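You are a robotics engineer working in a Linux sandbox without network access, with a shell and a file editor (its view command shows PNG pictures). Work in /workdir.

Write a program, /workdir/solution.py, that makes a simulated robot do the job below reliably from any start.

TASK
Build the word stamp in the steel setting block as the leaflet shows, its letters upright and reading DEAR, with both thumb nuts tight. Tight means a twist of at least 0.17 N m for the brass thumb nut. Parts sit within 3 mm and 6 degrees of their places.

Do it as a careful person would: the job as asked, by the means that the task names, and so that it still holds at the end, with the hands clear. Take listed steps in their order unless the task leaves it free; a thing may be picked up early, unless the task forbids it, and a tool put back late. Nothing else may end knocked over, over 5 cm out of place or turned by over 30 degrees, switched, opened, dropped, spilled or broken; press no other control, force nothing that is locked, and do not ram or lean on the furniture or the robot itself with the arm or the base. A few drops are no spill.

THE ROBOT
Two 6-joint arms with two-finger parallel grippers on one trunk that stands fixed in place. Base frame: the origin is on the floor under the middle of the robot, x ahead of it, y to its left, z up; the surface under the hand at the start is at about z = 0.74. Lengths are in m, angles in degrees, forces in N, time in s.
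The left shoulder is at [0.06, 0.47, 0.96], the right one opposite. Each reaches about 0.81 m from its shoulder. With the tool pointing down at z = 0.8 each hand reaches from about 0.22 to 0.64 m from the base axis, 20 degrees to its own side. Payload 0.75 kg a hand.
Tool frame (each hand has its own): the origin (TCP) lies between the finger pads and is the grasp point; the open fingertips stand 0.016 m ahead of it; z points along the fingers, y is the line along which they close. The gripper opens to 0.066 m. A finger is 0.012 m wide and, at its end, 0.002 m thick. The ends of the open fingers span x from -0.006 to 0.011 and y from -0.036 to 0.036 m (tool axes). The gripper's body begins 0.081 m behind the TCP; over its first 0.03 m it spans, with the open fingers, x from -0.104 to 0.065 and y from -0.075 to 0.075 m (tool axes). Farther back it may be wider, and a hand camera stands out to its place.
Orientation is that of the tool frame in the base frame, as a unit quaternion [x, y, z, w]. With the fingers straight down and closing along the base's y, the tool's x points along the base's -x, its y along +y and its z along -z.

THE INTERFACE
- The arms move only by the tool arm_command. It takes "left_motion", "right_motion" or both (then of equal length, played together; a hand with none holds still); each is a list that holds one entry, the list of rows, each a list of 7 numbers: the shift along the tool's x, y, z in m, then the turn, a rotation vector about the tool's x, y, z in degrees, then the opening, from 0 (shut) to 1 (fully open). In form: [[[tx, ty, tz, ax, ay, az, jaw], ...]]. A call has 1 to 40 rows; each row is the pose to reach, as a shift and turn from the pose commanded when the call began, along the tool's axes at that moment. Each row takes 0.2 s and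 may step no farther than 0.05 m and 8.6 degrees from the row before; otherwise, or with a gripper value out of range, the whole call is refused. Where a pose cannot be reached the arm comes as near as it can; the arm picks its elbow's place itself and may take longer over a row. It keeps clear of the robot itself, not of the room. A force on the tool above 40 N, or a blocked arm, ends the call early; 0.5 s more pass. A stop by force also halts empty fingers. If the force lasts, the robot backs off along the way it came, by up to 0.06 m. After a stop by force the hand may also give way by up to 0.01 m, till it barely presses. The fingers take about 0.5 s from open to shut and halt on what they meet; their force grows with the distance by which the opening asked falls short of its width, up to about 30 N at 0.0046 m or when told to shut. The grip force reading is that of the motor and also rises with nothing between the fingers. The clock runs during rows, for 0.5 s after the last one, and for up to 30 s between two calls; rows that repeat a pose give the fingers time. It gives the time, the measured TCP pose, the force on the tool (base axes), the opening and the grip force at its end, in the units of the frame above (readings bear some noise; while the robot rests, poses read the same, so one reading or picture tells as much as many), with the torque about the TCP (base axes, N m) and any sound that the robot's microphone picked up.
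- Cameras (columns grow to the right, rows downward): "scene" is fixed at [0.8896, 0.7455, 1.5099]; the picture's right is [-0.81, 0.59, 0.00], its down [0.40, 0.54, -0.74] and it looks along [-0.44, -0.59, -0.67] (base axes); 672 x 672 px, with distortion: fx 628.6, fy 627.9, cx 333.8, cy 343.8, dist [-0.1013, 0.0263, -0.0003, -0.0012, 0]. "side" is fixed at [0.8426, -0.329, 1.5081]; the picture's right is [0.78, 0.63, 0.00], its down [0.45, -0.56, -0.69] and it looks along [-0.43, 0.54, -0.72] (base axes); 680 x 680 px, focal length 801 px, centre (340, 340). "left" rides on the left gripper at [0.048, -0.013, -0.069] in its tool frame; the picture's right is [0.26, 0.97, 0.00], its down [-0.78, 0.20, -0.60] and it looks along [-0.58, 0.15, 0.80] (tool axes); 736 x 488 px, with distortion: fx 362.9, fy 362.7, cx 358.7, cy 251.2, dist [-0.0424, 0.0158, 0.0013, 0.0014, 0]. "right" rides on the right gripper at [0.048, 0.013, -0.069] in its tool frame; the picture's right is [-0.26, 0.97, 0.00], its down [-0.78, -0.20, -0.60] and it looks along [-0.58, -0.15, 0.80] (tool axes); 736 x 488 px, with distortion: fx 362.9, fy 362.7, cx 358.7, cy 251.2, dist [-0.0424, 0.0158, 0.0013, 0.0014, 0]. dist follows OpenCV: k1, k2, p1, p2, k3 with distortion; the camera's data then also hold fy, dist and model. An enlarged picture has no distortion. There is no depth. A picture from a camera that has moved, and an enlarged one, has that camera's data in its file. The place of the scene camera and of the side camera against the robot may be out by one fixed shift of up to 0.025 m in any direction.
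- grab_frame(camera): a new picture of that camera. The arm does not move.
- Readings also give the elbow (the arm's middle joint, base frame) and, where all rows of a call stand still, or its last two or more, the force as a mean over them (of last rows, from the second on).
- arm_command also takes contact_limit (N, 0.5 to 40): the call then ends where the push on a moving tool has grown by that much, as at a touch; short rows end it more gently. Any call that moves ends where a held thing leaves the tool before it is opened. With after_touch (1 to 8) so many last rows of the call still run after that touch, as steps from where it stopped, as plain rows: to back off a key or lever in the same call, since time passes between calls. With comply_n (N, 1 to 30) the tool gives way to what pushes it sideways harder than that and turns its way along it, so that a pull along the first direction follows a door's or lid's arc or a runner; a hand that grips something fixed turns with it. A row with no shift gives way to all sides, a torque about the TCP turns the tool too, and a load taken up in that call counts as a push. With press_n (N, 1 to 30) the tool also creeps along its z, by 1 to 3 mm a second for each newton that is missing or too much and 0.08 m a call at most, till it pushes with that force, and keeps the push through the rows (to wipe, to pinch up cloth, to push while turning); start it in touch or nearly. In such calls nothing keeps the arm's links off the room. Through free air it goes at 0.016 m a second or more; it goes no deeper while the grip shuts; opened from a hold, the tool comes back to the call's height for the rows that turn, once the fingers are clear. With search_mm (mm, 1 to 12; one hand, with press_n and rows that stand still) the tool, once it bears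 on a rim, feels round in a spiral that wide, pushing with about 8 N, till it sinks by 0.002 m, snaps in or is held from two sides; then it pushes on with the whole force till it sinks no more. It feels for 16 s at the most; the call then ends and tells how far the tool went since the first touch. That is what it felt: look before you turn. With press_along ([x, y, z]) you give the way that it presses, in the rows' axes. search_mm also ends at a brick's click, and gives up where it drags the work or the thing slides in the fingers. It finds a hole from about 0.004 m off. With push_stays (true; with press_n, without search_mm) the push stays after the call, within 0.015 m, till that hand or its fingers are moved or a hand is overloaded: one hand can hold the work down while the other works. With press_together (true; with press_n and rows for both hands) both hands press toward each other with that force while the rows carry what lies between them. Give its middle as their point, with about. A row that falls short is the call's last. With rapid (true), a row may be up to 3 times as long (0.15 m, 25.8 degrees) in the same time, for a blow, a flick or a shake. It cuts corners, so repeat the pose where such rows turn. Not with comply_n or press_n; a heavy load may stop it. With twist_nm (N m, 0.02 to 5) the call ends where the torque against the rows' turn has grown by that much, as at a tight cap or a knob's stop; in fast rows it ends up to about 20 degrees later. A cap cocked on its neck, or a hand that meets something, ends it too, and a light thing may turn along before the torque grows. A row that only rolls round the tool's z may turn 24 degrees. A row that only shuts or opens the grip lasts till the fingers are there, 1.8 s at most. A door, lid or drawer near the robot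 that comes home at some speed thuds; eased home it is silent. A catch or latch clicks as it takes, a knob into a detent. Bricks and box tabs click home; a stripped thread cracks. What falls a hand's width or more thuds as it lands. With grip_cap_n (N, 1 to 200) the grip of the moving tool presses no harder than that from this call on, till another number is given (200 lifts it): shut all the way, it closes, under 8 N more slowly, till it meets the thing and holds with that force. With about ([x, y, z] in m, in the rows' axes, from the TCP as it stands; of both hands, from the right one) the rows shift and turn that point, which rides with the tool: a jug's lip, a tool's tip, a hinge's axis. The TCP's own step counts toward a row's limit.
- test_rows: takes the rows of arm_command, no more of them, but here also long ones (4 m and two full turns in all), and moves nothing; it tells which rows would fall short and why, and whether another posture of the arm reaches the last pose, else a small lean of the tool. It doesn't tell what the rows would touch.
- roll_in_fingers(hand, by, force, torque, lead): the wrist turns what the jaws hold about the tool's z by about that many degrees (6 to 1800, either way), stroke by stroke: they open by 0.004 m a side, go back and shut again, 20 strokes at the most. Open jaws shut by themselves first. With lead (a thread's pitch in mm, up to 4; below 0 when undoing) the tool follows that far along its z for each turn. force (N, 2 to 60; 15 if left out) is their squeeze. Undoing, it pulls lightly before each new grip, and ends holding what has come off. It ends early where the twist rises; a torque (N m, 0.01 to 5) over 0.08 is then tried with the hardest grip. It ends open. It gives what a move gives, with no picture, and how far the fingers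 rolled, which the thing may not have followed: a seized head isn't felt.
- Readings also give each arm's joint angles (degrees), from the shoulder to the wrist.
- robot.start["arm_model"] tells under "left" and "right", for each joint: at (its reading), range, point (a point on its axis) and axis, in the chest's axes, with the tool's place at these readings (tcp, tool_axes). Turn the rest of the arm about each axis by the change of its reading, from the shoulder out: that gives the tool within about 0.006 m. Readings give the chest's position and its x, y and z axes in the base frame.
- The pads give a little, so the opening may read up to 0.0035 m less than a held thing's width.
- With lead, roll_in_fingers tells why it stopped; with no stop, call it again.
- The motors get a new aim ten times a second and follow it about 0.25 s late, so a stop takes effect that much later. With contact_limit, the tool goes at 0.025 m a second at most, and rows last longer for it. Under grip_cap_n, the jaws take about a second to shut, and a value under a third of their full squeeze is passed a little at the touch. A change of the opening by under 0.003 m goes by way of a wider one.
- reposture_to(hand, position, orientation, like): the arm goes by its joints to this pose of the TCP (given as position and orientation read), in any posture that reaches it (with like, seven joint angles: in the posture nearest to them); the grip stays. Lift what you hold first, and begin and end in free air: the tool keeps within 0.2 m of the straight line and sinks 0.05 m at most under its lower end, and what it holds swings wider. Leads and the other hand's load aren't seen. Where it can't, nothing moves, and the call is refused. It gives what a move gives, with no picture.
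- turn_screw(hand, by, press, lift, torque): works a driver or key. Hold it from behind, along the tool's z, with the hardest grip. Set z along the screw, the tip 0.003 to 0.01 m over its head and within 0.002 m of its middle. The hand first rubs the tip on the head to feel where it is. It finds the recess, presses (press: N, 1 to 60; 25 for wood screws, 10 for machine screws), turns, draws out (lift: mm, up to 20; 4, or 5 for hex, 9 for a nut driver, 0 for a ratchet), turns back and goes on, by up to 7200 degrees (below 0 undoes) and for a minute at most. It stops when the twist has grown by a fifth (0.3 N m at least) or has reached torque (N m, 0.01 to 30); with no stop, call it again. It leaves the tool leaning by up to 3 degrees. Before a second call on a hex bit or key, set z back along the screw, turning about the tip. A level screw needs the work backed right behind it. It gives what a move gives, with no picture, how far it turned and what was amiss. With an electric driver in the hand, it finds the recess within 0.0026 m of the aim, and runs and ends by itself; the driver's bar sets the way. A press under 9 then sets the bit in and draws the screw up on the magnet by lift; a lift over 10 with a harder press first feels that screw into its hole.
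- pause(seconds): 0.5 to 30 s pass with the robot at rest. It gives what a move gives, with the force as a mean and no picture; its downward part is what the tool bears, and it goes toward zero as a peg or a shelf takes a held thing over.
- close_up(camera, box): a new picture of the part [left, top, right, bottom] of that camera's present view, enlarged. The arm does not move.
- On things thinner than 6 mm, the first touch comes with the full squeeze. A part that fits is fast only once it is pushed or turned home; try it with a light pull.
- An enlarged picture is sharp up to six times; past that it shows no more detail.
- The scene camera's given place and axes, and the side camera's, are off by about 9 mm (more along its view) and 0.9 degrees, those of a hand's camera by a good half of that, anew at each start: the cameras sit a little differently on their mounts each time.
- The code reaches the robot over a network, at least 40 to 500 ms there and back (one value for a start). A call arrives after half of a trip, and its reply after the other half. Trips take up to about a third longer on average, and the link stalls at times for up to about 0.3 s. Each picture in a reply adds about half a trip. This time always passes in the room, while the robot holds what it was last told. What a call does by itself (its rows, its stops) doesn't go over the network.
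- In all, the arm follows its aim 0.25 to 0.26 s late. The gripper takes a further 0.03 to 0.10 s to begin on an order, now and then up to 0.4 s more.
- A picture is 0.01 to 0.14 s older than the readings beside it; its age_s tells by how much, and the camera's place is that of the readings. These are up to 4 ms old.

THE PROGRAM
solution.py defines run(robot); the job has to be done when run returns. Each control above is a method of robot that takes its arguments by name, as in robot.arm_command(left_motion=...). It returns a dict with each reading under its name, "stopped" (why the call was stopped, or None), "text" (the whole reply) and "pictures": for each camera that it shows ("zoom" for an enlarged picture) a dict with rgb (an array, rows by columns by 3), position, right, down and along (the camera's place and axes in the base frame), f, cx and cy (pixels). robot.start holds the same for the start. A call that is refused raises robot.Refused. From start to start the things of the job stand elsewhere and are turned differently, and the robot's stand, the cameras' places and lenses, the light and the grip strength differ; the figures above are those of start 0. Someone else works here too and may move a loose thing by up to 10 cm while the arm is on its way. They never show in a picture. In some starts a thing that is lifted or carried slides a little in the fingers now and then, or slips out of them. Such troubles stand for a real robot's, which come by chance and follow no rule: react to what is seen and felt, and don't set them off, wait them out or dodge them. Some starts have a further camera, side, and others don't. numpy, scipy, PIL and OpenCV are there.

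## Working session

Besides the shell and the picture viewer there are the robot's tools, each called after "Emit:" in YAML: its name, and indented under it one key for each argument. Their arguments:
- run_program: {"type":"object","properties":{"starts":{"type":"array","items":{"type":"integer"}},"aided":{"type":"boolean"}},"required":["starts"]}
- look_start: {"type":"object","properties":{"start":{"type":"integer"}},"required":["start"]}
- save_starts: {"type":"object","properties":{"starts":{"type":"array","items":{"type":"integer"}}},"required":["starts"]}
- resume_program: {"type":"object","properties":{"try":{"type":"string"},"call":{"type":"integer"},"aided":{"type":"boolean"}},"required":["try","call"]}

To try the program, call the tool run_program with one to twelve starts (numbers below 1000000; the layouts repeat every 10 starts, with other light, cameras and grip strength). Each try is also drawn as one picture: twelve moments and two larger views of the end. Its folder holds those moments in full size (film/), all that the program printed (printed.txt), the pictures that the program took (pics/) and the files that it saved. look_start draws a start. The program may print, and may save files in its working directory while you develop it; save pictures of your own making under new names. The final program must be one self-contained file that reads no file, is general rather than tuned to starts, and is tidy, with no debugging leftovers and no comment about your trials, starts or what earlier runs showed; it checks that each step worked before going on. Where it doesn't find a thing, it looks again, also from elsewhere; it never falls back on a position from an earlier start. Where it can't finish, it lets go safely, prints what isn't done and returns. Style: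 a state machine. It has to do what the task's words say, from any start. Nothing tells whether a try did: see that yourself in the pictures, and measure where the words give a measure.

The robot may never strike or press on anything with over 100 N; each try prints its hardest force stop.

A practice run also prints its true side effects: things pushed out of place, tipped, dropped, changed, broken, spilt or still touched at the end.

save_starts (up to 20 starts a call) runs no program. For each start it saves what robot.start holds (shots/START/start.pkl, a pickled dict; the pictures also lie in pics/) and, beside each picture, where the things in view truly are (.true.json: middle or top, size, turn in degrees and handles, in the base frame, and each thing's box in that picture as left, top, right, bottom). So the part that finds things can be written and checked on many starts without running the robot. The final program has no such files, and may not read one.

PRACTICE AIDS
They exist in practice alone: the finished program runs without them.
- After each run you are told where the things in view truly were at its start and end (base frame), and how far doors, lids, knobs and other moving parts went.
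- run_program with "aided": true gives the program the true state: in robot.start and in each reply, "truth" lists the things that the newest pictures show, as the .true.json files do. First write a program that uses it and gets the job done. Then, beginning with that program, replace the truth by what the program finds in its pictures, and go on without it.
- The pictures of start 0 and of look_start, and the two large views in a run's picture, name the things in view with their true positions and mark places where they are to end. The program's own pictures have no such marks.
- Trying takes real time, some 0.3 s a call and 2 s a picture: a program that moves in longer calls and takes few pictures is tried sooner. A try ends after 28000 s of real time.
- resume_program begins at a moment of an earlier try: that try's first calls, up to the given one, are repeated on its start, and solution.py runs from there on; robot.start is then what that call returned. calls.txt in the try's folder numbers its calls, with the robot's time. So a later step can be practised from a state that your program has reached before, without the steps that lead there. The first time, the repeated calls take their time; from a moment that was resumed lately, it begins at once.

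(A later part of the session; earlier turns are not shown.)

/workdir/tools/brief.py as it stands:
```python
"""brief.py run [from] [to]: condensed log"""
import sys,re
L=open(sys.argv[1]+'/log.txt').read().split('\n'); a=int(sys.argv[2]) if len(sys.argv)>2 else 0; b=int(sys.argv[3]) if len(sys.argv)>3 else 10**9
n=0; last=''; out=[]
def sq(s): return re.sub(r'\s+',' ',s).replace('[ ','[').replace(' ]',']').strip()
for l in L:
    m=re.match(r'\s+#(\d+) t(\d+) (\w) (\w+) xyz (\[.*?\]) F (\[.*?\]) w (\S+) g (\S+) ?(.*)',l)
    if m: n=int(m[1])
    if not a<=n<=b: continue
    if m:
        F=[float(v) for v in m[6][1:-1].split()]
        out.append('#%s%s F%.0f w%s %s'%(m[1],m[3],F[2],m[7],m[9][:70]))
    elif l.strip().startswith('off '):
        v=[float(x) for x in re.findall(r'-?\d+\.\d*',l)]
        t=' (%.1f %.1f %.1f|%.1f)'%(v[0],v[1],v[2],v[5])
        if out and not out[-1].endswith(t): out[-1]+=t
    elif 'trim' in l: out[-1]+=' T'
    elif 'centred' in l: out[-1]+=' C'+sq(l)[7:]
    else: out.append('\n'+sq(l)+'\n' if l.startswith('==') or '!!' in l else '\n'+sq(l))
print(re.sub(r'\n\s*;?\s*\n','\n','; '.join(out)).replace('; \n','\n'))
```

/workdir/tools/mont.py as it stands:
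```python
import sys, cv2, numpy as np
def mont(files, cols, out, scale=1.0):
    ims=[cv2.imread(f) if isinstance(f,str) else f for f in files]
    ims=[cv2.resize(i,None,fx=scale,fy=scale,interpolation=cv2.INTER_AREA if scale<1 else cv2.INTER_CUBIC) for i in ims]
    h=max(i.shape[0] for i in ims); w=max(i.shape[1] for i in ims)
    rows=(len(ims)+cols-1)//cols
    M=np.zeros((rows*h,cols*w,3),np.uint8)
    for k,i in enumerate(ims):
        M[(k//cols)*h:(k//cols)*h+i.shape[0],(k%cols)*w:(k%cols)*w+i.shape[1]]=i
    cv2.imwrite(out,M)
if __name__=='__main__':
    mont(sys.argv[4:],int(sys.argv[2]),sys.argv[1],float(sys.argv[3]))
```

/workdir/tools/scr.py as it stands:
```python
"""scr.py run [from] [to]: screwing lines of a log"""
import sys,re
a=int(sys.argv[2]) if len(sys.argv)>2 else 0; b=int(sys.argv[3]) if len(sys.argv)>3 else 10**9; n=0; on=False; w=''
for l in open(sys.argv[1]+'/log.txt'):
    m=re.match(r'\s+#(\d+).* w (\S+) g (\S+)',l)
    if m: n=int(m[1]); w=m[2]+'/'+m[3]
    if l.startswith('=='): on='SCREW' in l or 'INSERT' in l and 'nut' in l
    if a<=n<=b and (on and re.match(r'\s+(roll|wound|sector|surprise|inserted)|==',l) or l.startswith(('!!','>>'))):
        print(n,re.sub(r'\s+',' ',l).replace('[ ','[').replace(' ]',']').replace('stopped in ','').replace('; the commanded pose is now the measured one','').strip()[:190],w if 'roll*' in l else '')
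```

```bash
cd /workdir && python tools/brief.py runs/040_start112 245 345 | cut -c1-330 | grep -v "^haul" | head -130
```

```text
#245l F0 w35.9  (-2.3 1.3 -5.0|-0.1); #246l F1 w35.9  (-0.9 0.6 -3.9|-0.1); #247l F2 w35.9  (-0.2 0.1 -2.2|-0.1); #248l F2 w35.9  (0.0 0.0 -1.8|-0.1); #249l F3 w22.9 
== INSERT letter R at 249 cpu 76
; #250l F0 w22.9 
look v251 left
sight letter R ok 0.90,0.86/0.81 moved [0.33 0.57 -1.93 0.85 0.12 -0.7]
-> letter R on left [3.75 -0.58 38.3 -179.26 -0.68 0.1] chi 6
sight setting block ok 0.94,0.92/0.51 moved [0.26 0.13 0. -0.1 0.07 -0.16]
-> setting block on table [447.3 84.18 0.02 0.07 0.03 85.78] chi 4
sight frame ok 0.86,0.84/0.52 moved [-0.36 -0.04 0.22 0.03 0.01 0.06]
-> frame on setting block [0.4 0.34 9.43 -0.32 0.07 0.09] chi 3; #252l F-1 w22.9 ; #253l F1 w22.9 
look v254 left
sight letter R ok 0.92,0.91/0.80 moved [-0.17 -0.05 -0.27 -0.09 0.27 0.06]
-> letter R on left [3.65 -0.57 38.42 -179.29 -0.64 -0.1] chi 0 (0.4 -0.5 -6.4|-0.4) T; #255l F0 w22.9  (-0.5 -0.3 -5.4|0.4) T; #256l F0 w22.9  (-0.9 0.7 -5.1|-0.1) (-0.9 0.7 -22.1|-0.1); #257l F1 w22.9  (-0.3 0.2 -20.7|-0.2); #258l F1 w22.9  (-0.1 -0.2 -20.2|-0.2); #259l F1 w22.9  (0.0 -0.4 -19.4|-0.2); #260l F1 w22.9  (1.1 -0.
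inserted True 0.9; #270l F6 w30.1 ; #271l F-3 w29.9 ; #272l F-2 w65.8 
== VERIFY letter R at 272 cpu 79
look v273 left
sight setting block ok 0.92,0.90/0.89 moved [-0.04 0.53 -0.28 -0.01 -0.06 -0.06]
-> setting block on table [447.25 84.24 0.01 0.04 0.02 85.77] chi 2
sight frame ok 0.98,0.92/0.93 moved [-0.24 -0.12 0.36 0.27 0.06 -0.06]
-> frame on setting block [0.29 0.29 9.5 -0.25 0.08 0.09] chi 4
sight letter R ok 0.95,0.92/0.82 moved [0.6 1.19 0.49 0.87 0.88 -0.79]
-> letter R on frame [-31.65 -0.41 -2.99 -1.29 0.91 179.72] chi 3
== CHOOSE letter R at 273 cpu 80
sits frame True setting block [0.28 0.28 9.51 -0.26 0.09 0.09]
sits letter R True frame [-31.65 -0.41 -2.99 -1.29 0.91 179.72]
>> The letter R is put in place.
move letter R left hold [-3.2 0. 35.5 180. 0.] -> frame [-32.25 0. -3.1 0. 0. 180.]
== CHOOSE letter R at 273 cpu 80
sits frame True setting block [0.28 0.28 9.51 -0.26 0.09 0.09]
sits handle False table [317.06 119.86 -0.07 0.14 0.04 78.77]
move handle left hold [-16.8 0. 18.5 0. 0.] -> frame [0. 0. 27.9 0. 0. 0.]
== PICK handle at 273 cpu 80
; #274l F-2 w65.8 
look v275 left
sight handle ok 0.79,0.78/0.83 moved [-1.18 0.17 0.11 -0.23 0.05 0.44]
-> handle on table [316.97 119.83 -0.07 0.12 0.04 78.83] chi 14; #276l F1 w40.1 
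look v277 left
sight handle ok 0.69,0.67/0.88 moved [-0.27 0.04 0.02 0.01 -0.26 -0.12]
-> handle on table [316.96 119.83 -0.07 0.13 0.02 78.83] chi 4; #278l F2 w40.1  (1.3 -1.4 -4.6|0.0) T; #279l F0 w40.1  (-1.6 0.3 -3.2|0.2) T; #280l F0 w40.1  (-1.2 1.7 -3.7|-0.1); #281l F1 w40.1  (-1.2 1.7 -3.6|-0.1); #282l F1 w40.1  (-1.2 1.3 -2.2|-0.5); #283l F1 w40.1  (-0.2 -0.4 0.3|-0.3); #284l F1 w27.0 
== INSERT handle at 284 cpu 82
; #285l F-0 w27.0 
look v286 left
sight handle ok 0.70,0.67/0.79 moved [1.38 -0.11 0.4 0.21 0.07 -0.14]
-> handle on left [-17.57 -0.09 17.67 -0.21 179.73 -0.32] chi 3
sight setting block ok 0.88,0.79/0.22 moved [-0.39 -0.06 0.01 -0. 0.05 -0.1]
-> setting block on table [447.16 84.27 -0. 0.03 0.03 85.79] chi 2
sight frame ok 0.96,0.95/0.20 moved [0.34 0.19 -0.46 -0.25 -0.83 0.06]
-> frame on setting block [0.3 0.33 9.44 -0.21 0.04 0.07] chi 6; #287l F-1 w27.0 ; #288l F1 w27.0 
look v289 left
sight handle ok 0.72,0.70/0.78 moved [0.01 0.12 0.06 0.57 0.08 0.09]
-> handle on left [-17.58 -0.04 17.66 -0.14 179.75 -0.76] chi 6 (-0.1 2.3 -9.1|-0.1) T; #290l F-1 w27.0  (-0.3 -0.8 -5.7|0.1) T; #291l F-0 w27.0  (-0.8 0.8 -5.4|0.2) (-0.8 0.8 -27.5|0.2); #292l F1 w27.0  (0.1 0.6 -26.8|0.2); #293l F1 w27.0  (0.0 1.0 -26.4|0.2); #294l F1 w27.0  (0.7 0.6 -25.1|0.2); #295l F2 w27.0  (0.6 0.7 -24.6|
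inserted True 0.8; #306l F2 w34.2 ; #307l F-3 w34.2 ; #308l F-3 w66.1 
== VERIFY handle at 308 cpu 86
look v309 left
sight setting block ok 0.94,0.93/0.82 moved [-0.42 0.07 -0.01 -0.03 -0.1 0.05]
-> setting block on table [447.14 84.27 0. 0.01 0.02 85.79] chi 1
sight frame ok 0.86,0.85/0.84 moved [-2.64 -0.63 -1.61 0.71 4.02 -1.33]
surprise frame 175
-> frame on setting block [-2.3 -0.29 8.04 0.58 4.16 -1.27] chi 7
sight handle ok 0.75,0.74/0.73 moved [-1.39 0.28 3.7 -1.03 -3.54 1.39]
-> handle on frame [0.46 0.98 29.09 -1.91 -3.99 1.39] chi 18
== CHOOSE handle at 309 cpu 87
sits frame False setting block [-3.1 0.11 10.44 1.46 4.63 -1.37]
sits frame False setting block [-3.1 0.11 10.44 1.46 4.63 -1.37]
move frame left hold [-23.35 0. 22.1 180. 10.] -> setting block [0. 0. 10. 0. 0. 180.]
== PICK frame at 309 cpu 87
; #310l F-1 w66.1 ; #311l F2 w66.1 
look v312 left
surprise handle 21
sight setting block ok 0.94,0.93/0.64 moved [0.24 -0.28 0.28 -0.01 0.06 0.06]
-> setting block on table [447.19 84.26 0.02 0. 0.02 85.81] chi 2
sight frame ok 0.84,0.82/0.70 moved [-0.02 0.18 0.74 -0.84 -0.63 1.47]
surprise frame 43
-> frame on setting block [-3.11 0.27 11.15 0.67 3.99 0.12] chi 1; #313l F2 w50.2 
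look v314 left
surprise handle 27
sight setting block ok 0.93,0.93/0.62 moved [0.24 -0.08 0.2 -0.02 -0.07 -0.03]
-> setting block on table [447.19 84.29 0.02 0.01 0. 85.82] chi 1
sight frame ok 1.00,1.00/0.67 moved [4.06 0.02 -1.42 -0.81 -3.8 -0.2]
surprise frame 22
-> frame on setting block [0.91 0.29 9.66 -0.17 0.09 -0.08] chi 6; #315l F1 w50.2  (0.9 0.3 -5.8|0.0) T; #316l F0 w50.2  (-2.4 4.3 -5.3|0.4) T; #317l F0 w50.2  (-1.3 2.2 -5.0|0.3) T; #318l F1 w50.2  (-0.7 0.1 -5.1|-0.0) T; #319l F1 w50.2  (-1.8 2.2 -4.3|-0.1); #320l F1 w50.2  (-1.7 2.0 -4.0|-0.1); #321l F1 w50.2  (-0.1 0.1 -2.1|
== INSERT frame at 324 cpu 91
; #325l F-4 w37.9 ; #326l F-4 w37.9 
look v327 left
sight frame ok 1.00,1.00/0.64 moved [-0. -0.06 -0.01 0.07 0.03 -0.34]
-> frame on left [19.92 0.08 27.86 179.23 0.38 16.46] chi 0
sight handle NO 0.38,0.35/0.49 moved [-2.2 0.69 1.31 -0.38 2.8 0.86]
sight setting block NO 0.90,0.67/0.12 moved [-0.66 1.04 0.25 -0.04 -0.05 0.1]
find setting block False
!! TROUBLE the setting block is not where it was
>> insert: the setting block is not where it was
== RECOVER frame at 327 cpu 93
; #328l F-5 w37.9 
== SURVEY frame at 328 cpu 93
; #329l F-3 w37.9 
look v330 left
sight handle NO 0.45,0.33/0.59 moved [1.34 -0.69 -3.67 3.84 1.99 -1.51]
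find setting block False; #331l F-5 w37.9 ; #332r F-2 w66.0 
look v333 right
find setting block True 0.92,0.91 table [446.32 84.5 0.02 0.03 -0.04 85.95]
== CHOOSE frame at 333 cpu 97
sits frame False left [19.92 0.08 27.86 179.23 0.38 16.46]
move frame left hold [-23.35 0. 22.1 180. 10.] -> setting block [0. 0. 10. 0. 0. 180.]
== INSERT frame at 333 cpu 97
; #334r F1 w66.0 ; #335l F-1 w37.9 
look v336 left
sight frame ok 1.00,1.00/0.64 moved [-0. -0.03 -0. 0.04 0.05 -0.54]
-> frame on left [19.9 0.09 27.84 -179.22 -0.78 -16.52] chi 1
sight handle NO 0.32,0.32/0.46 moved [-1.17 0.29 3.46 -0.45 1.55 0.69]
sight setting block NO 0.12,0.06/0.07 moved [0. -0.26 0.01 -0.01 0. -0.41]
find setting block False
!! TROUBLE the setting block is not where it was
>> insert: the setting block is not where it was
== RECOVER frame at 336 cpu 100
; #337l F-6 w37.9 
== SURVEY frame at 337 cpu 100
; #338l F-2 w37.9 
look v339 left
sight handle NO 0.49,0.36/0.55 moved [3.5 -1.32 -1.18 1.22 2.74 -1.12]
find setting block False; #340l F-5 w37.9 ; #341r F-1 w66.0 
look v342 right
find setting block True 0.91,0.91 table [446.33 84.49 0.01 0.03 -0.03 85.98]
== CHOOSE frame at 342 cpu 104
sits frame False left [19.9 0.09 27.84 -179.21 -0.78 -16.52]
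move frame left hold [-23.35 0. 22.1 180. 10.] -> setting block [0. 0. 10. 0. 0. 180.]
== INSERT frame at 342 cpu 104
; #343r F1 w66.0 ; #344l F-1 w37.9 ; #345l F-1 w37.9 
look v346 left
sight frame ok 1.00,1.00/0.64 moved [-0. -0.01 -0. 0.01 0.03 -0.28]
-> frame on left [19.89 0.09 27.84 -179.2 -0.92 -16.54] chi 0
```

```bash
cd /workdir && python tools/scr.py runs/040_start116 | awk '$1>=345' | cut -c1-200
```

```text
345 >> The handle is put in place. 
355 == INSERT first nut at 355 cpu 81 
370 inserted True 9.0 
370 sector [159.26 -160.74] 
371 roll* q5 -160 twist 0.039 T 0.030 Fz -1 h 8.0 lvl 6.8 astray [-2.1 -0.6 0.1] lag [-0.92 -0.26] 23.7/33
374 !! TROUBLE the first nut is not where it was left 
374 >> verify: the first nut is not where it was left 
391 == INSERT first nut at 391 cpu 93 
392 surprise frame 34 
409 inserted True 3.2 
409 sector [154.36 -155.64] 
410 roll* q5 -154 twist 0.093 T 0.072 Fz 2 h 4.0 lvl 2.7 astray [0.2 3.2 1.5] lag [-1.32 -0.36] 23.6/33
413 >> The first nut is put in place. 
413 == SCREW first nut at 414 cpu 100 
415 surprise frame 26 
422 sector [157.83 -162.17] 
424 roll q5 158 twist -0.023 T 0.051 Fz 2 h 4.2 lvl 4.2 astray [-2.6 1.5 0.1] lag [-0.68 -0.1] 
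426 roll q5 109 twist -0.017 T 0.007 Fz 1 h 4.0 lvl 4.0 astray [-0.1 1.2 0.7] lag [-0.96 -0.4] 
427 roll q5 158 twist -0.016 T -0.026 Fz -1 h 4.0 lvl 4.0 astray [-2.2 1.5 0.9] lag [-1.03 -0.17] 
429 roll q5 109 twist 0.030 T 0.028 Fz 0 h 3.9 lvl 3.9 astray [0.9 1.1 1.2] lag [-0.93 -0.35] 
430 roll q5 158 twist -0.023 T -0.005 Fz 0 h 3.9 lvl 3.9 astray [-1.7 2.5 1.1] lag [-1.01 -0.1] 
430 wound h 3.90 gap 5.07 handle frame [-2.91 0.25 28.77 -0.25 -2.28 0.44] block [464.14 116.78 116.93] 
433 roll* q5 -162 twist 0.027 T 0.026 Fz 0 h 3.9 lvl 1.7 astray [-2.7 2.6 -0.8] lag [-0.63 -0.34] 23.8/33
435 roll q5 159 twist 0.015 T -0.040 Fz 1 h 3.0 lvl 3.0 astray [-1.5 2. 0.3] lag [-0.83 -0.33] 
435 wound h 3.05 gap 4.21 handle frame [-2.92 0.25 28.78 -0.25 -2.29 0.44] block [464.15 116.79 116.93] 
438 roll* q5 -162 twist 0.034 T 0.012 Fz 0 h 3.0 lvl 0.5 astray [-3.6 2.4 -1.8] lag [-0.62 -0.11] 23.2/33
440 roll q5 159 twist 0.008 T -0.013 Fz -1 h 2.2 lvl 2.2 astray [-0.5 1.5 0.1] lag [-0.87 -0.28] 
440 wound h 2.28 gap 3.46 handle frame [-2.92 0.25 28.78 -0.25 -2.3 0.45] block [464.16 116.79 116.93] 
443 roll* q5 -161 twist 0.065 T 0.044 Fz 0 h 2.3 lvl -0.5 astray [-3.4 1.9 -2.] lag [-0.58 -0.28] 23.7/33
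445 roll q5 158 twist -0.007 T -0.020 Fz -0 h 1.4 lvl 1.4 astray [-0.6 2.3 0.3] lag [-0.85 -0.35] 
445 surprise frame 29 
445 wound h 1.21 gap 2.39 handle frame [-2.92 0.25 28.78 -0.26 -2.3 0.45] block [464.17 116.79 116.92] 
448 roll* q5 -56 twist 0.040 T 0.012 Fz 10 h 1.2 lvl -1.2 astray [-1.8 -3. -1.] lag [-0.43 -0.31] 23.2/33
451 >> The first nut is run down. 
479 == INSERT second nut at 479 cpu 117 
480 surprise setting block 29 
494 inserted True 6.9 
494 sector [1.7 -158.3] 
495 roll* q5 -158 twist 0.001 T 0.004 Fz -4 h 6.9 lvl 5.8 astray [-2.9 -0.6 4.8] lag [-1.39 -0.08] 23.4/33
499 >> The second nut is put in place. 
499 == SCREW second nut at 500 cpu 121 
501 surprise handle 32 
519 sector [1.49 -168.51] 
521 roll q5 1 twist -0.025 T -0.001 Fz 0 h 6.5 lvl 6.5 astray [-0.6 -0.1 -4.] lag [-0.71 -0.99] 
522 roll q5 -48 twist 0.025 T 0.026 Fz 1 h 6.5 lvl 6.5 astray [-0.8 -2.1 -1.] lag [-0.88 -0.24] 
523 roll q5 1 twist -0.007 T -0.036 Fz 0 h 6.5 lvl 6.5 astray [-0.4 -1.4 -2.8] lag [-0.93 -0.89] 
523 wound h 6.49 gap 3.65 handle frame [-2.68 0.13 28.56 -0. -2.2 0.39] block [464.72 116.43 115.91] 
526 roll* q5 -168 twist 0.004 T -0.011 Fz 3 h 6.5 lvl 1.1 astray [-0.7 1.5 -3.3] lag [-0.82 -0.63] 23.6/33
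528 roll q5 1 twist -0.043 T 0.010 Fz 0 h 6.0 lvl 6.0 astray [1.3 -1.4 2.8] lag [-1.08 -0.08] 
528 wound h 6.20 gap 3.42 handle frame [-2.67 0.13 28.53 0.01 -2.17 0.38] block [464.94 116.59 115.87] 
531 roll* q5 -168 twist 0.045 T 0.033 Fz 2 h 6.2 lvl 3.3 astray [0.1 0.6 -1.2] lag [-0.37 -0.79] 23.3/33
533 roll q5 1 twist -0.026 T -0.006 Fz 0 h 5.7 lvl 5.7 astray [-0.2 -0.8 -1.6] lag [-0.92 -0.33] 
533 wound h 5.70 gap 2.93 handle frame [-2.67 0.13 28.52 0.01 -2.16 0.38] block [465.03 116.65 115.87] 
536 roll* q5 -168 twist 0.038 T 0.020 Fz 5 h 5.7 lvl 0.8 astray [-0.6 0.2 -2.1] lag [-0.41 -0.] 23.8/34
538 roll q5 1 twist -0.019 T 0.009 Fz 0 h 5.2 lvl 5.2 astray [1. -1.4 1.1] lag [-1.15 -0.1] 
538 wound h 5.22 gap 2.46 handle frame [-2.67 0.13 28.52 0.01 -2.16 0.38] block [465.07 116.71 115.87] 
541 roll* q5 -168 twist 0.059 T 0.071 Fz 7 h 5.2 lvl 2.1 astray [1. 0. -0.4] lag [-0.71 0.05] 23.2/33
543 roll q5 1 twist -0.011 T 0.001 Fz -0 h 4.7 lvl 4.7 astray [0.8 -0.5 1.1] lag [-1.07 -0.27] 
543 wound h 4.73 gap 1.98 handle frame [-2.67 0.13 28.51 0.01 -2.15 0.38] block [465.09 116.75 115.87] 
546 roll* q5 -168 twist 0.042 T 0.024 Fz 3 h 4.7 lvl 2.7 astray [0.2 0.3 0.6] lag [-1.07 0.4] 23.4/33
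548 roll q5 1 twist -0.039 T -0.008 Fz 0 h 4.3 lvl 4.3 astray [0.3 -0.2 1.5] lag [-0.88 -0.81] 
548 wound h 4.21 gap 1.47 handle frame [-2.67 0.13 28.51 0.01 -2.14 0.38] block [465.13 116.79 115.88] 
551 roll* q5 -168 twist 0.037 T 0.044 Fz 3 h 4.2 lvl 2.9 astray [0.4 -0.1 1.6] lag [-0.49 -0.48] 23.9/33
553 roll q5 2 twist 0.006 T -0.034 Fz 0 h 3.7 lvl 3.7 astray [0.2 0.5 2.6] lag [-0.76 -0.22] 
553 wound h 3.66 gap 0.93 handle frame [-2.67 0.14 28.51 0. -2.14 0.38] block [465.12 116.82 115.86] 
556 roll* q5 -168 twist 0.038 T 0.018 Fz 3 h 3.7 lvl 2.8 astray [0.5 -0.2 2.] lag [-0.76 -0.06] 22.9/32
558 roll q5 1 twist -0.038 T 0.005 Fz 1 h 3.2 lvl 3.2 astray [0.2 -0.5 1.3] lag [-0.96 0.1] 
558 wound h 3.16 gap 0.43 handle frame [-2.67 0.14 28.51 0. -2.13 0.38] block [465.14 116.81 115.86] 
561 roll* q5 -168 twist 0.025 T -0.006 Fz 8 h 3.2 lvl 0.3 astray [-0.1 0.1 -0.5] lag [-0.16 -0.72] 23.8/33
563 roll q5 1 twist -0.043 T 0.009 Fz -0 h 2.7 lvl 2.7 astray [-0.4 0.2 -1.] lag [-0.9 0.09] 
563 wound h 2.56 gap -0.16 handle frame [-2.67 0.14 28.51 0. -2.12 0.39] block [465.12 116.82 115.86] 
566 roll* q5 -168 twist 0.047 T 0.054 Fz 9 h 2.6 lvl -2.5 astray [0. 0.2 -3.3] lag [-0.18 -0.64] 23.6/33
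568 roll q5 1 twist -0.034 T 0.016 Fz 0 h 2.1 lvl 2.1 astray [-0.8 -0.3 -4.9] lag [-1.02 -0.35] 
569 roll q5 -48 twist 0.040 T 0.047 Fz -0 h 2.1 lvl 2.1 astray [-1.2 -1.1 -0.6] lag [-0.95 -0.76] 
570 roll q5 1 twist -0.021 T 0.018 Fz 1 h 2.1 lvl 2.1 astray [-0.2 -0.7 1.1] lag [-0.89 -0.35] 
570 wound h 2.07 gap -0.64 handle frame [-2.67 0.14 28.51 0. -2.12 0.39] block [465.13 116.83 115.86] 
573 roll* q5 -168 twist 0.029 T 0.003 Fz 3 h 2.1 lvl -0.2 astray [0.7 0.6 -0.] lag [-0.4 -0.58] 23.7/33
575 roll q5 1 twist -0.004 T 0.010 Fz 1 h 1.6 lvl 1.6 astray [0.7 -0.2 -0.8] lag [-1.21 0.59] 
575 wound h 1.60 gap -1.11 handle frame [-2.67 0.14 28.51 -0. -2.11 0.39] block [465.15 116.83 115.86] 
578 roll* q5 -168 twist 0.004 T 0.025 Fz 8 h 1.6 lvl -2.8 astray [0.1 0.1 -2.] lag [-0.44 -0.29] 23.9/33
580 roll q5 1 twist -0.014 T 0.017 Fz 1 h 1.1 lvl 1.1 astray [0.1 -0.7 1.9] lag [-0.94 -0.15] 
580 wound h 0.96 gap -1.77 handle frame [-2.67 0.15 28.52 -0.03 -2.13 0.39] block [465.16 116.84 115.86] 
583 roll* q5 -115 twist 0.040 T 0.011 Fz -0 h 1.0 lvl -0.5 astray [1.2 0.6 1.] lag [-0.77 -0.9] 23.2/33
586 >> The second nut is run down. 
586 == SCREW second nut at 586 cpu 137 
606 sector [1.45 -168.55] 
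608 roll q5 1 twist -0.017 T -0.007 Fz -3 h 1.1 lvl 1.1 astray [0. -0.8 -2.] lag [-1.92 -0.52] 
608 wound h 1.31 gap -0.99 handle frame [-2.52 0.07 28.2 0.23 -2.02 0.39] block [465.03 116.77 115.88] 
611 roll* q5 -32 twist 0.049 T 0.035 Fz 0 h 1.3 lvl -1.4 astray [0.7 -0.8 0.1] lag [-1.67 -0.01] 23.3/33
612 roll* q5 -66 twist 0.054 T 0.083 Fz 0 h 1.3 lvl -1.4 astray [0.2 -0. 0.6] lag [-1.1 -0.99] 23.3/33
613 roll* q5 -98 twist 0.236 T 0.315 Fz 2 h 1.3 lvl -1.4 astray [-0. 0.8 0.5] lag [-0.48 -1.09] 23.4/33
616 >> The second nut is made snug. 
616 == SCREW first nut at 616 cpu 142 
617 surprise setting block 33 
627 sector [156.65 -153.35] 
629 roll q5 157 twist -0.037 T -0.048 Fz 0 h 1.9 lvl 1.9 astray [1. 0.9 -3.1] lag [-0.53 -0.44] 
629 wound h 1.93 gap 3.09 handle frame [-2.64 0.1 28.39 0.19 -1.85 0.38] block [465.24 115.89 115.79] 
632 roll* q5 119 twist 0.051 T 0.076 Fz 10 h 1.9 lvl -4.4 astray [0.5 0.6 -4.] lag [-0.09 -0.1] 23.2/32
633 roll* q5 80 twist 0.019 T 0.066 Fz 11 h 1.9 lvl -4.4 astray [0.2 -0.9 -4.5] lag [-0. -0.36] 23.2/34
634 roll* q5 42 twist 0.078 T 0.043 Fz 10 h 1.9 lvl -4.4 astray [-1. -1.9 -4.6] lag [0.06 -0.51] 23.2/33
635 roll* q5 2 twist 0.054 T 0.022 Fz 11 h 1.9 lvl -4.4 astray [-2.4 -1.5 -4.7] lag [0.02 -0.45] 23.2/34
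636 roll* q5 -37 twist 0.038 T 0.027 Fz 9 h 1.9 lvl -4.4 astray [-2.9 -1. -4.9] lag [-0.02 -0.41] 23.2/33
637 roll* q5 -76 twist 0.030 T 0.033 Fz 10 h 1.9 lvl -4.4 astray [-3.1 0.1 -5.3] lag [-0.1 -0.35] 23.2/33
638 roll* q5 -115 twist 0.016 T 0.063 Fz 8 h 1.9 lvl -4.4 astray [-2.7 1.4 -5.4] lag [-0.02 -0.52] 23.2/33
639 roll* q5 -153 twist 0.039 T 0.024 Fz 8 h 1.9 lvl -4.4 astray [-1.7 1.7 -5.4] lag [-0.11 -0.36] 23.2/33
641 roll q5 157 twist -0.007 T -0.019 Fz 0 h 1.1 lvl 1.1 astray [0.6 1.7 -0.8] lag [-0.96 -0.53] 
641 wound h 1.12 gap 2.28 handle frame [-2.64 0.1 28.39 0.21 -1.85 0.37] block [465.11 115.89 115.82] 
644 roll* q5 119 twist 0.009 T 0.032 Fz 8 h 1.1 lvl -2.3 astray [-0.5 0.7 -1.3] lag [-0.48 -0.29] 23.3/34
645 roll* q5 80 twist 0.016 T 0.033 Fz 10 h 1.1 lvl -2.3 astray [-0.6 -0.5 -1.5] lag [-0.44 -0.09] 23.3/33
646 roll* q5 41 twist 0.056 T 0.042 Fz 8 h 1.1 lvl -2.3 astray [-1.5 -1.5 -1.7] lag [-0.26 -0.41] 23.3/33
647 roll* q5 2 twist 0.015 T 0.031 Fz 7 h 1.1 lvl -2.3 astray [-2.1 -1.8 -3.3] lag [-0.2 -0.52] 23.3/33
648 roll* q5 -37 twist 0.021 T 0.073 Fz 10 h 1.1 lvl -2.3 astray [-2.7 -1.4 -3.8] lag [-0.25 -0.43] 23.3/33
649 roll* q5 -76 twist 0.025 T 0.083 Fz 9 h 1.1 lvl -2.3 astray [-3.2 -0.3 -3.7] lag [-0.26 -0.46] 23.3/33
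650 roll* q5 -115 twist 0.022 T 0.035 Fz 5 h 1.1 lvl -2.3 astray [-2.9 1.1 -4.1] lag [-0.37 -0.39] 23.3/33
651 roll* q5 -153 twist 0.021 T 0.034 Fz 2 h 1.1 lvl -2.3 astray [-1.7 1.9 -4.2] lag [-0.47 -0.45] 23.3/33
653 roll q5 157 twist -0.042 T -0.018 Fz -0 h 0.3 lvl 0.3 astray [-0.2 1.2 -0.9] lag [-0.87 -0.41] 
653 wound h 0.16 gap 1.31 handle frame [-2.64 0.1 28.4 0.21 -1.84 0.37] block [465.06 115.85 115.81] 
656 roll* q5 119 twist 0.054 T 0.058 Fz 4 h 0.2 lvl -3.7 astray [-0.8 0.6 -1.8] lag [-0.33 -0.3] 23.4/33
657 roll* q5 80 twist 0.058 T 0.086 Fz 10 h 0.2 lvl -3.7 astray [-0.6 -0.5 -2.2] lag [-0.28 -0.2] 23.4/33
658 roll* q5 41 twist 0.016 T 0.075 Fz 10 h 0.2 lvl -3.7 astray [-1.5 -1.6 -2.9] lag [-0.14 -0.51] 23.4/32
659 roll* q5 2 twist 0.046 T 0.063 Fz 9 h 0.2 lvl -3.7 astray [-2.1 -1.9 -3.8] lag [-0.19 -0.39] 23.4/33
660 roll* q5 -36 twist 0.096 T 0.087 Fz 7 h 0.2 lvl -3.7 astray [-3. -1.5 -4.] lag [-0.27 -0.35] 23.4/33
661 roll* q5 -76 twist 0.049 T 0.047 Fz 5 h 0.2 lvl -3.7 astray [-3.7 -0.3 -4.2] lag [-0.28 -0.51] 23.4/32
662 roll* q5 -114 twist 0.051 T 0.103 Fz 5 h 0.2 lvl -3.7 astray [-3.6 0.8 -4.4] lag [-0.41 -0.34] 23.4/33
663 roll* q5 -152 twist 0.103 T 0.152 Fz 4 h 0.2 lvl -3.7 astray [-2.5 1.9 -4.3] lag [-0.55 -0.31] 23.4/33
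665 roll q5 157 twist -0.021 T -0.050 Fz -1 h -0.5 lvl -0.5 astray [0.9 1.6 -0.7] lag [-0.89 -0.55] 
665 wound h -0.47 gap 0.66 handle frame [-2.64 0.1 28.41 0.22 -1.84 0.37] block [465.03 115.85 115.8] 
668 roll* q5 120 twist 0.187 T 0.251 Fz 6 h -0.5 lvl -3.8 astray [-2.1 1. -1.4] lag [-0.46 -0.24] 23.7/33
669 roll* q5 82 twist 0.181 T 0.208 Fz 12 h -0.5 lvl -3.8 astray [-7.3 0. -2.9] lag [-0.52 -0.27] 21.9/32
669 !! TROUBLE the hand was pushed off the first nut 
669 >> screw: the hand was pushed off the first nut 
672 == SCREW first nut at 672 cpu 151 
673 surprise handle 40 
675 surprise handle 29 
682 sector [156.74 -153.26] 
684 roll q5 157 twist -0.015 T 0.010 Fz 0 h -0.4 lvl -0.4 astray [1. 1.4 -2.4] lag [-0.56 -0.57] 
684 wound h -0.24 gap 0.79 handle frame [-2.61 0.1 28.46 0.27 -1.77 0.35] block [465.08 115.78 115.69] 
687 roll* q5 120 twist 0.176 T 0.250 Fz 9 h -0.2 lvl -5.6 astray [-3.7 1.1 -3.5] lag [-0.07 -0.23] 23.6/33
688 roll* q5 81 twist 0.117 T 0.211 Fz 14 h -0.2 lvl -5.6 astray [-11. 0.2 -3.9] lag [-0.18 -0.12] 19.1/33
688 !! TROUBLE the hand was pushed off the first nut 
688 >> screw: the hand was pushed off the first nut 
691 == SCREW first nut at 691 cpu 156 
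692 surprise handle 34 
694 surprise handle 29 
701 sector [156.48 -153.52] 
703 roll q5 156 twist -0.056 T -0.067 Fz 0 h -0.2 lvl -0.2 astray [-0.8 2.5 -2.9] lag [-0.52 -0.35] 
703 wound h -0.21 gap 0.75 handle frame [-2.6 0.09 28.48 0.32 -1.73 0.35] block [465.17 115.72 115.59] 
706 roll* q5 119 twist 0.052 T 0.144 Fz 7 h -0.2 lvl -6.1 astray [-4.8 0.8 -4.3] lag [-0.14 -0.18] 23.4/33
707 roll* q5 81 twist 0.117 T 0.206 Fz 13 h -0.2 lvl -6.1 astray [-10.7 0.2 -4.5] lag [-0.18 -0.15] 17.9/33
707 !! TROUBLE the hand was pushed off the first nut 
707 >> screw: the hand was pushed off the first nut 
710 == SCREW first nut at 710 cpu 161 
711 surprise handle 40 
711 surprise setting block 73 
711 surprise frame 20 
713 surprise handle 30 
718 sector [155.35 -154.65] 
720 roll q5 155 twist -0.057 T -0.035 Fz 1 h 0.1 lvl 0.1 astray [-0.7 0.6 -1.4] lag [-0.57 -0.31] 
720 wound h 0.17 gap 1.14 handle frame [-2.6 0.09 28.48 0.31 -1.73 0.35] block [466.27 116.12 114.49] 
723 roll* q5 126 twist 0.000 T -0.039 Fz -1 h 0.2 lvl -4.8 astray [-2.7 1.4 -3.2] lag [-0.16 -0.12] row 14 (left hand): the torque grew by the amount asked 23.6/34
727 >> The first nut is tightened. 
727 == SCREW second nut at 727 cpu 166 
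743 sector [0. -160.] 
745 roll q5 -0 twist -0.018 T 0.007 Fz 0 h 1.2 lvl 1.2 astray [-2. -1.3 -5.5] lag [-0.73 -0.75] 
746 roll q5 -50 twist 0.003 T 0.037 Fz 0 h 1.2 lvl 1.2 astray [-1.2 -2. -0.2] lag [-0.82 -0.34] 
747 roll q5 -1 twist -0.058 T -0.021 Fz 1 h 1.2 lvl 1.2 astray [-0.4 -0.9 -0.1] lag [-0.64 -0.84] 
747 wound h 1.09 gap -1.22 handle frame [-2.59 0.1 28.49 0.31 -1.73 0.35] block [466.64 116.2 114.48] 
750 roll* q5 -31 twist 0.094 T 0.113 Fz 3 h 1.1 lvl -1.7 astray [1.4 0.4 -0.8] lag [-0.7 -0.23] 23.3/33
751 roll* q5 -37 twist 0.000 T -0.086 Fz -0 h 1.1 lvl -1.7 astray [2.7 0.6 -0.9] lag [-0.35 -0.12] row 6 (left hand): the torque grew by the amount asked 23.3/33
755 >> The second nut is tightened. 
757 >> Not done: the handle is not put in place. 
```

```bash
cd /workdir && python tools/brief.py runs/040_start116 354 412 | cut -c1-900 | grep -v "^haul" | head -90; ls runs/040_start116/ | grep "^v3[5-9]\|^v4[01]" | grep jpg
```

```text
#354l F1 w36.9  (-0.2 -0.5 -0.3|-0.1); #355l F1 w23.7 
== INSERT first nut at 355 cpu 81
; #356l F-2 w23.7 
look v357 left
sight first nut ok 0.91,0.88/0.78 moved [-0.63 0.37 -0.79 -1.04 -1.04 0.]
-> first nut on left [4.07 -0.38 24.89 -89.93 -155.51 0.26] chi 5
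sight setting block ok 0.97,0.96/0.57 moved [-0.18 0.2 -0.17 0.08 -0.2 0.14]
-> setting block on table [464.09 116.82 0.09 0.14 0.19 116.94] chi 4
sight frame ok 1.00,1.00/0.57 moved [1.75 -0.3 0.29 -1.27 2.12 0.18]
-> frame on setting block [-3.03 -0.72 10.99 2.81 -2.75 -179.94] chi 15; #358l F-0 w23.7 ; #359l F1 w23.7 
look v360 left
sight first nut ok 0.89,0.86/0.78 moved [-0.06 0.08 0.09 -0.01 -0.52 0.]
-> first nut on left [4.11 -0.4 24.86 -90.03 -155.63 0.35] chi 1 (-0.2 1.6 -10.3|-0.1) T; #361l F0 w23.7  (0.3 -2.6 -8.5|0.2) T; #362l F0 w23.7  (-1.3 1.3 -7.2|0.1) (-1.3 1.3 -19.6|0.1); #363l F0 w23.7  (-1.1 1.5 -19.4|0.2); #364l F0 w23.7  (-0.5 0.9 -16.8|0.2); #365l F1 w23.7  (-0.5 1.1 -16.5|0.2); #366l F1 w23.7  (0.1 0.5 -13.8|0.2); #367l F0 w23.7  (0.9 -0.2 -10.7|0.2); #368l F1 w23.7  (1.0 -0.3 -10.5|0.2); #369l F4 w23.7  (1.1 -0.5 -9.1|0.2); #370l F8 w23.7  (0.9 -0.2 -9.0|0.2)
inserted True 9.0
sector [159.26 -160.74]; #371l F-1 w23.7 
roll* q5 -160 twist 0.039 T 0.030 Fz -1 h 8.0 lvl 6.8 astray [-2.1 -0.6 0.1] lag [-0.92 -0.26]; #372l F-0 w30.8 ; #373l F-3 w30.8 ; #374l F-3 w65.8 
== VERIFY first nut at 374 cpu 85
look v375 left
sight setting block ok 0.98,0.92/0.56 moved [-0.55 0.72 0.84 0.03 -0.09 0.06]
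-> setting block on table [464.09 116.82 0.1 0.14 0.19 116.96] chi 7
sight frame ok 1.00,1.00/0.49 moved [-1.81 -0.24 0.52 -1.28 -0.31 0.01]
-> frame on setting block [-2.29 -0.9 11.5 -4.41 2.58 179.9] chi 11
sight first nut ok 0.53,0.52/0.91 moved [7.59 0.85 -2.33 -3.66 6.51 -0.1]
surprise first nut 219
sight first nut ok 0.62,0.59/0.91 moved [8.58 -0.55 -3.8 -8.54 2.18 0.01]
surprise first nut 294
!! TROUBLE the first nut is not where it was left
>> verify: the first nut is not where it was left
== RECOVER first nut at 375 cpu 85
; #376l F-2 w65.8 ; #377l F-2 w65.8 ; #378l F-3 w65.8 
== SURVEY first nut at 378 cpu 86
; #379l F0 w65.8 ; #380l F-0 w65.8 
look v381 left
find first nut False
find first nut False
find first nut False
find first nut False; #382l F-2 w65.8 
look v383 left
sight frame NO 0.65,0.20/0.75 moved [0.27 -0.16 -0.27 0.18 -0.83 0.29]
== CHOOSE first nut at 383 cpu 89
sits frame True setting block [-2.27 -0.9 10.71 -4.78 2.91 179.89]
sits first nut False frame [-50.41 -0.17 37.03 4.13 24.6 0.]
move first nut left hold [3.27 0. 24.06 0. 0.94] -> frame [-54. 0. 37.6 0. 0. -45.]
== PICK first nut at 383 cpu 90
; #384l F-0 w65.8 
look v385 left
sight setting block ok 0.82,0.80/1.00 moved [0.16 -0.3 0.13 0.05 0.03 0.13]
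-> setting block on table [464.1 116.8 0.11 0.15 0.23 116.95] chi 5
sight frame ok 0.98,0.98/0.94 moved [-2.91 -0.45 0.26 -1.27 -3.31 0.04]
surprise frame 149
-> frame on setting block [0.57 -0.43 11.01 0.47 0.95 179.98] chi 5
sight first nut ok 0.95,0.92/0.95 moved [3.9 -0.04 3.6 0.58 5.7 0.04]
surprise first nut 73
-> first nut on frame [-45.64 -0.4 38.28 4.74 29.77 0.22] chi 11; #386l F1 w36.5 
look v387 left
surprise handle 56
sight setting block ok 0.81,0.77/0.88 moved [0.23 -0.43 0.24 0.12 0.27 -0.09]
-> setting block on table [464.09 116.81 0.11 0.15 0.25 116.95] chi 6
sight frame ok 1.00,1.00/0.84 moved [0.17 0.18 -0.1 0.98 0.14 -0.07]
-> frame on setting block [0.39 -0.53 10.8 -0.15 1.73 179.96] chi 5
sight first nut ok 0.94,0.93/0.96 moved [-0.52 0.05 0.84 0.26 0.18 -0.02]
-> first nut on frame [-45.77 -0.24 39.15 4.69 29.92 0.45] chi 1; #388l F1 w36.5  (0.6 0.5 -7.2|-0.1) T; #389l F-0 w36.5  (-1.2 -0.5 -2.7|0.3) T; #390l F1 w36.5  (-1.5 1.4 -1.4|-0.1); #391l F0 w23.5 
== INSERT first nut at 391 cpu 93
; #392l F-1 w23.5 
look v393 left
sight first nut ok 0.91,0.90/0.78 moved [-1.89 -0.28 0.35 1.13 -1.07 0.]
-> first nut on left [5.52 -0.25 26.78 -0.15 -179.23 0.65] chi 10
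sight handle NO 0.67,0.34/0.60 moved [0.69 0.14 0.42 0.05 0.55 0.36]
sight setting block ok 1.00,1.00/0.54 moved [-0.97 -0.76 0.06 -0.19 -0.01 0.24]
-> setting block on table [464.1 116.83 0.11 0.15 0.23 116.96] chi 9
sight frame ok 0.94,0.86/0.54 moved [-1.55 0.64 -0. -0.15 1.9 -0.47]
surprise frame 34
-> frame on setting block [1.93 -1.16 10.93 -3.19 1.44 179.48] chi 2; #394l F-2 w23.5 ; #395l F1 w23.5 
look v396 left
sight first nut ok 0.96,0.95/0.78 moved [-0.28 0.13 0.4 1.38 -0.15 0.]
-> first nut on left [5.63 -0.21 26.62 -0.21 -179.26 1.36] chi 3 (-1.0 1.0 -10.0|-0.1) T; #397l F0 w23.5  (0.3 -1.5 -7.6|-0.1) T; #398l F-0 w23.5  (-3.4 0.7 -7.2|0.3) T; #399l F1 w23.5  (-1.4 1.4 -7.0|0.2) (-1.4 1.4 -19.4|0.2); #400l F1 w23.5  (-1.3 1.4 -19.2|0.2); #401l F1 w23.5  (-1.0 1.3 -18.4|0.2); #402l F1 w23.5  (-0.7 1.1 -17.1|0.2); #403l F0 w23.5  (0.4 0.2 -13.3|0.2); #404l F0 w23.5  (0.8 -0.1 -11.2|0.0); #405l F1 w23.5  (0.8 -0.2 -11.0|0.0); #406l F0 w23.5  (1.3 -0.7 -8.8|0.0); #407l F1 w23.5  (1.8 -1.1 -5.5|0.0); #408l F2 w23.5  (1.8 -1.9 -3.3|0.0); #409l F8 w23.5  (1.3 -1.4 -3.2|0.1)
inserted True 3.2
sector [154.36 -155.64]; #410l F2 w23.6 
roll* q5 -154 twist 0.093 T 0.072 Fz 2 h 4.0 lvl 2.7 astray [0.2 3.2 1.5] lag [-1.32 -0.36]; #411l F-0 w31.3 ; #412l F-3 w31.3 
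v350.jpg
v357.jpg
v360.jpg
v375.jpg
v381.jpg
v383.jpg
v385.jpg
v387.jpg
v393.jpg
v396.jpg
v414.jpg
v416.jpg
v418.jpg
```

```bash
cd /workdir && python tools/mont.py /tmp/m.png 2 1.0 runs/040_start116/v357.jpg runs/040_start116/v360.jpg runs/040_start116/v375.jpg runs/040_start116/v385.jpg
```

```text
(no output)
```

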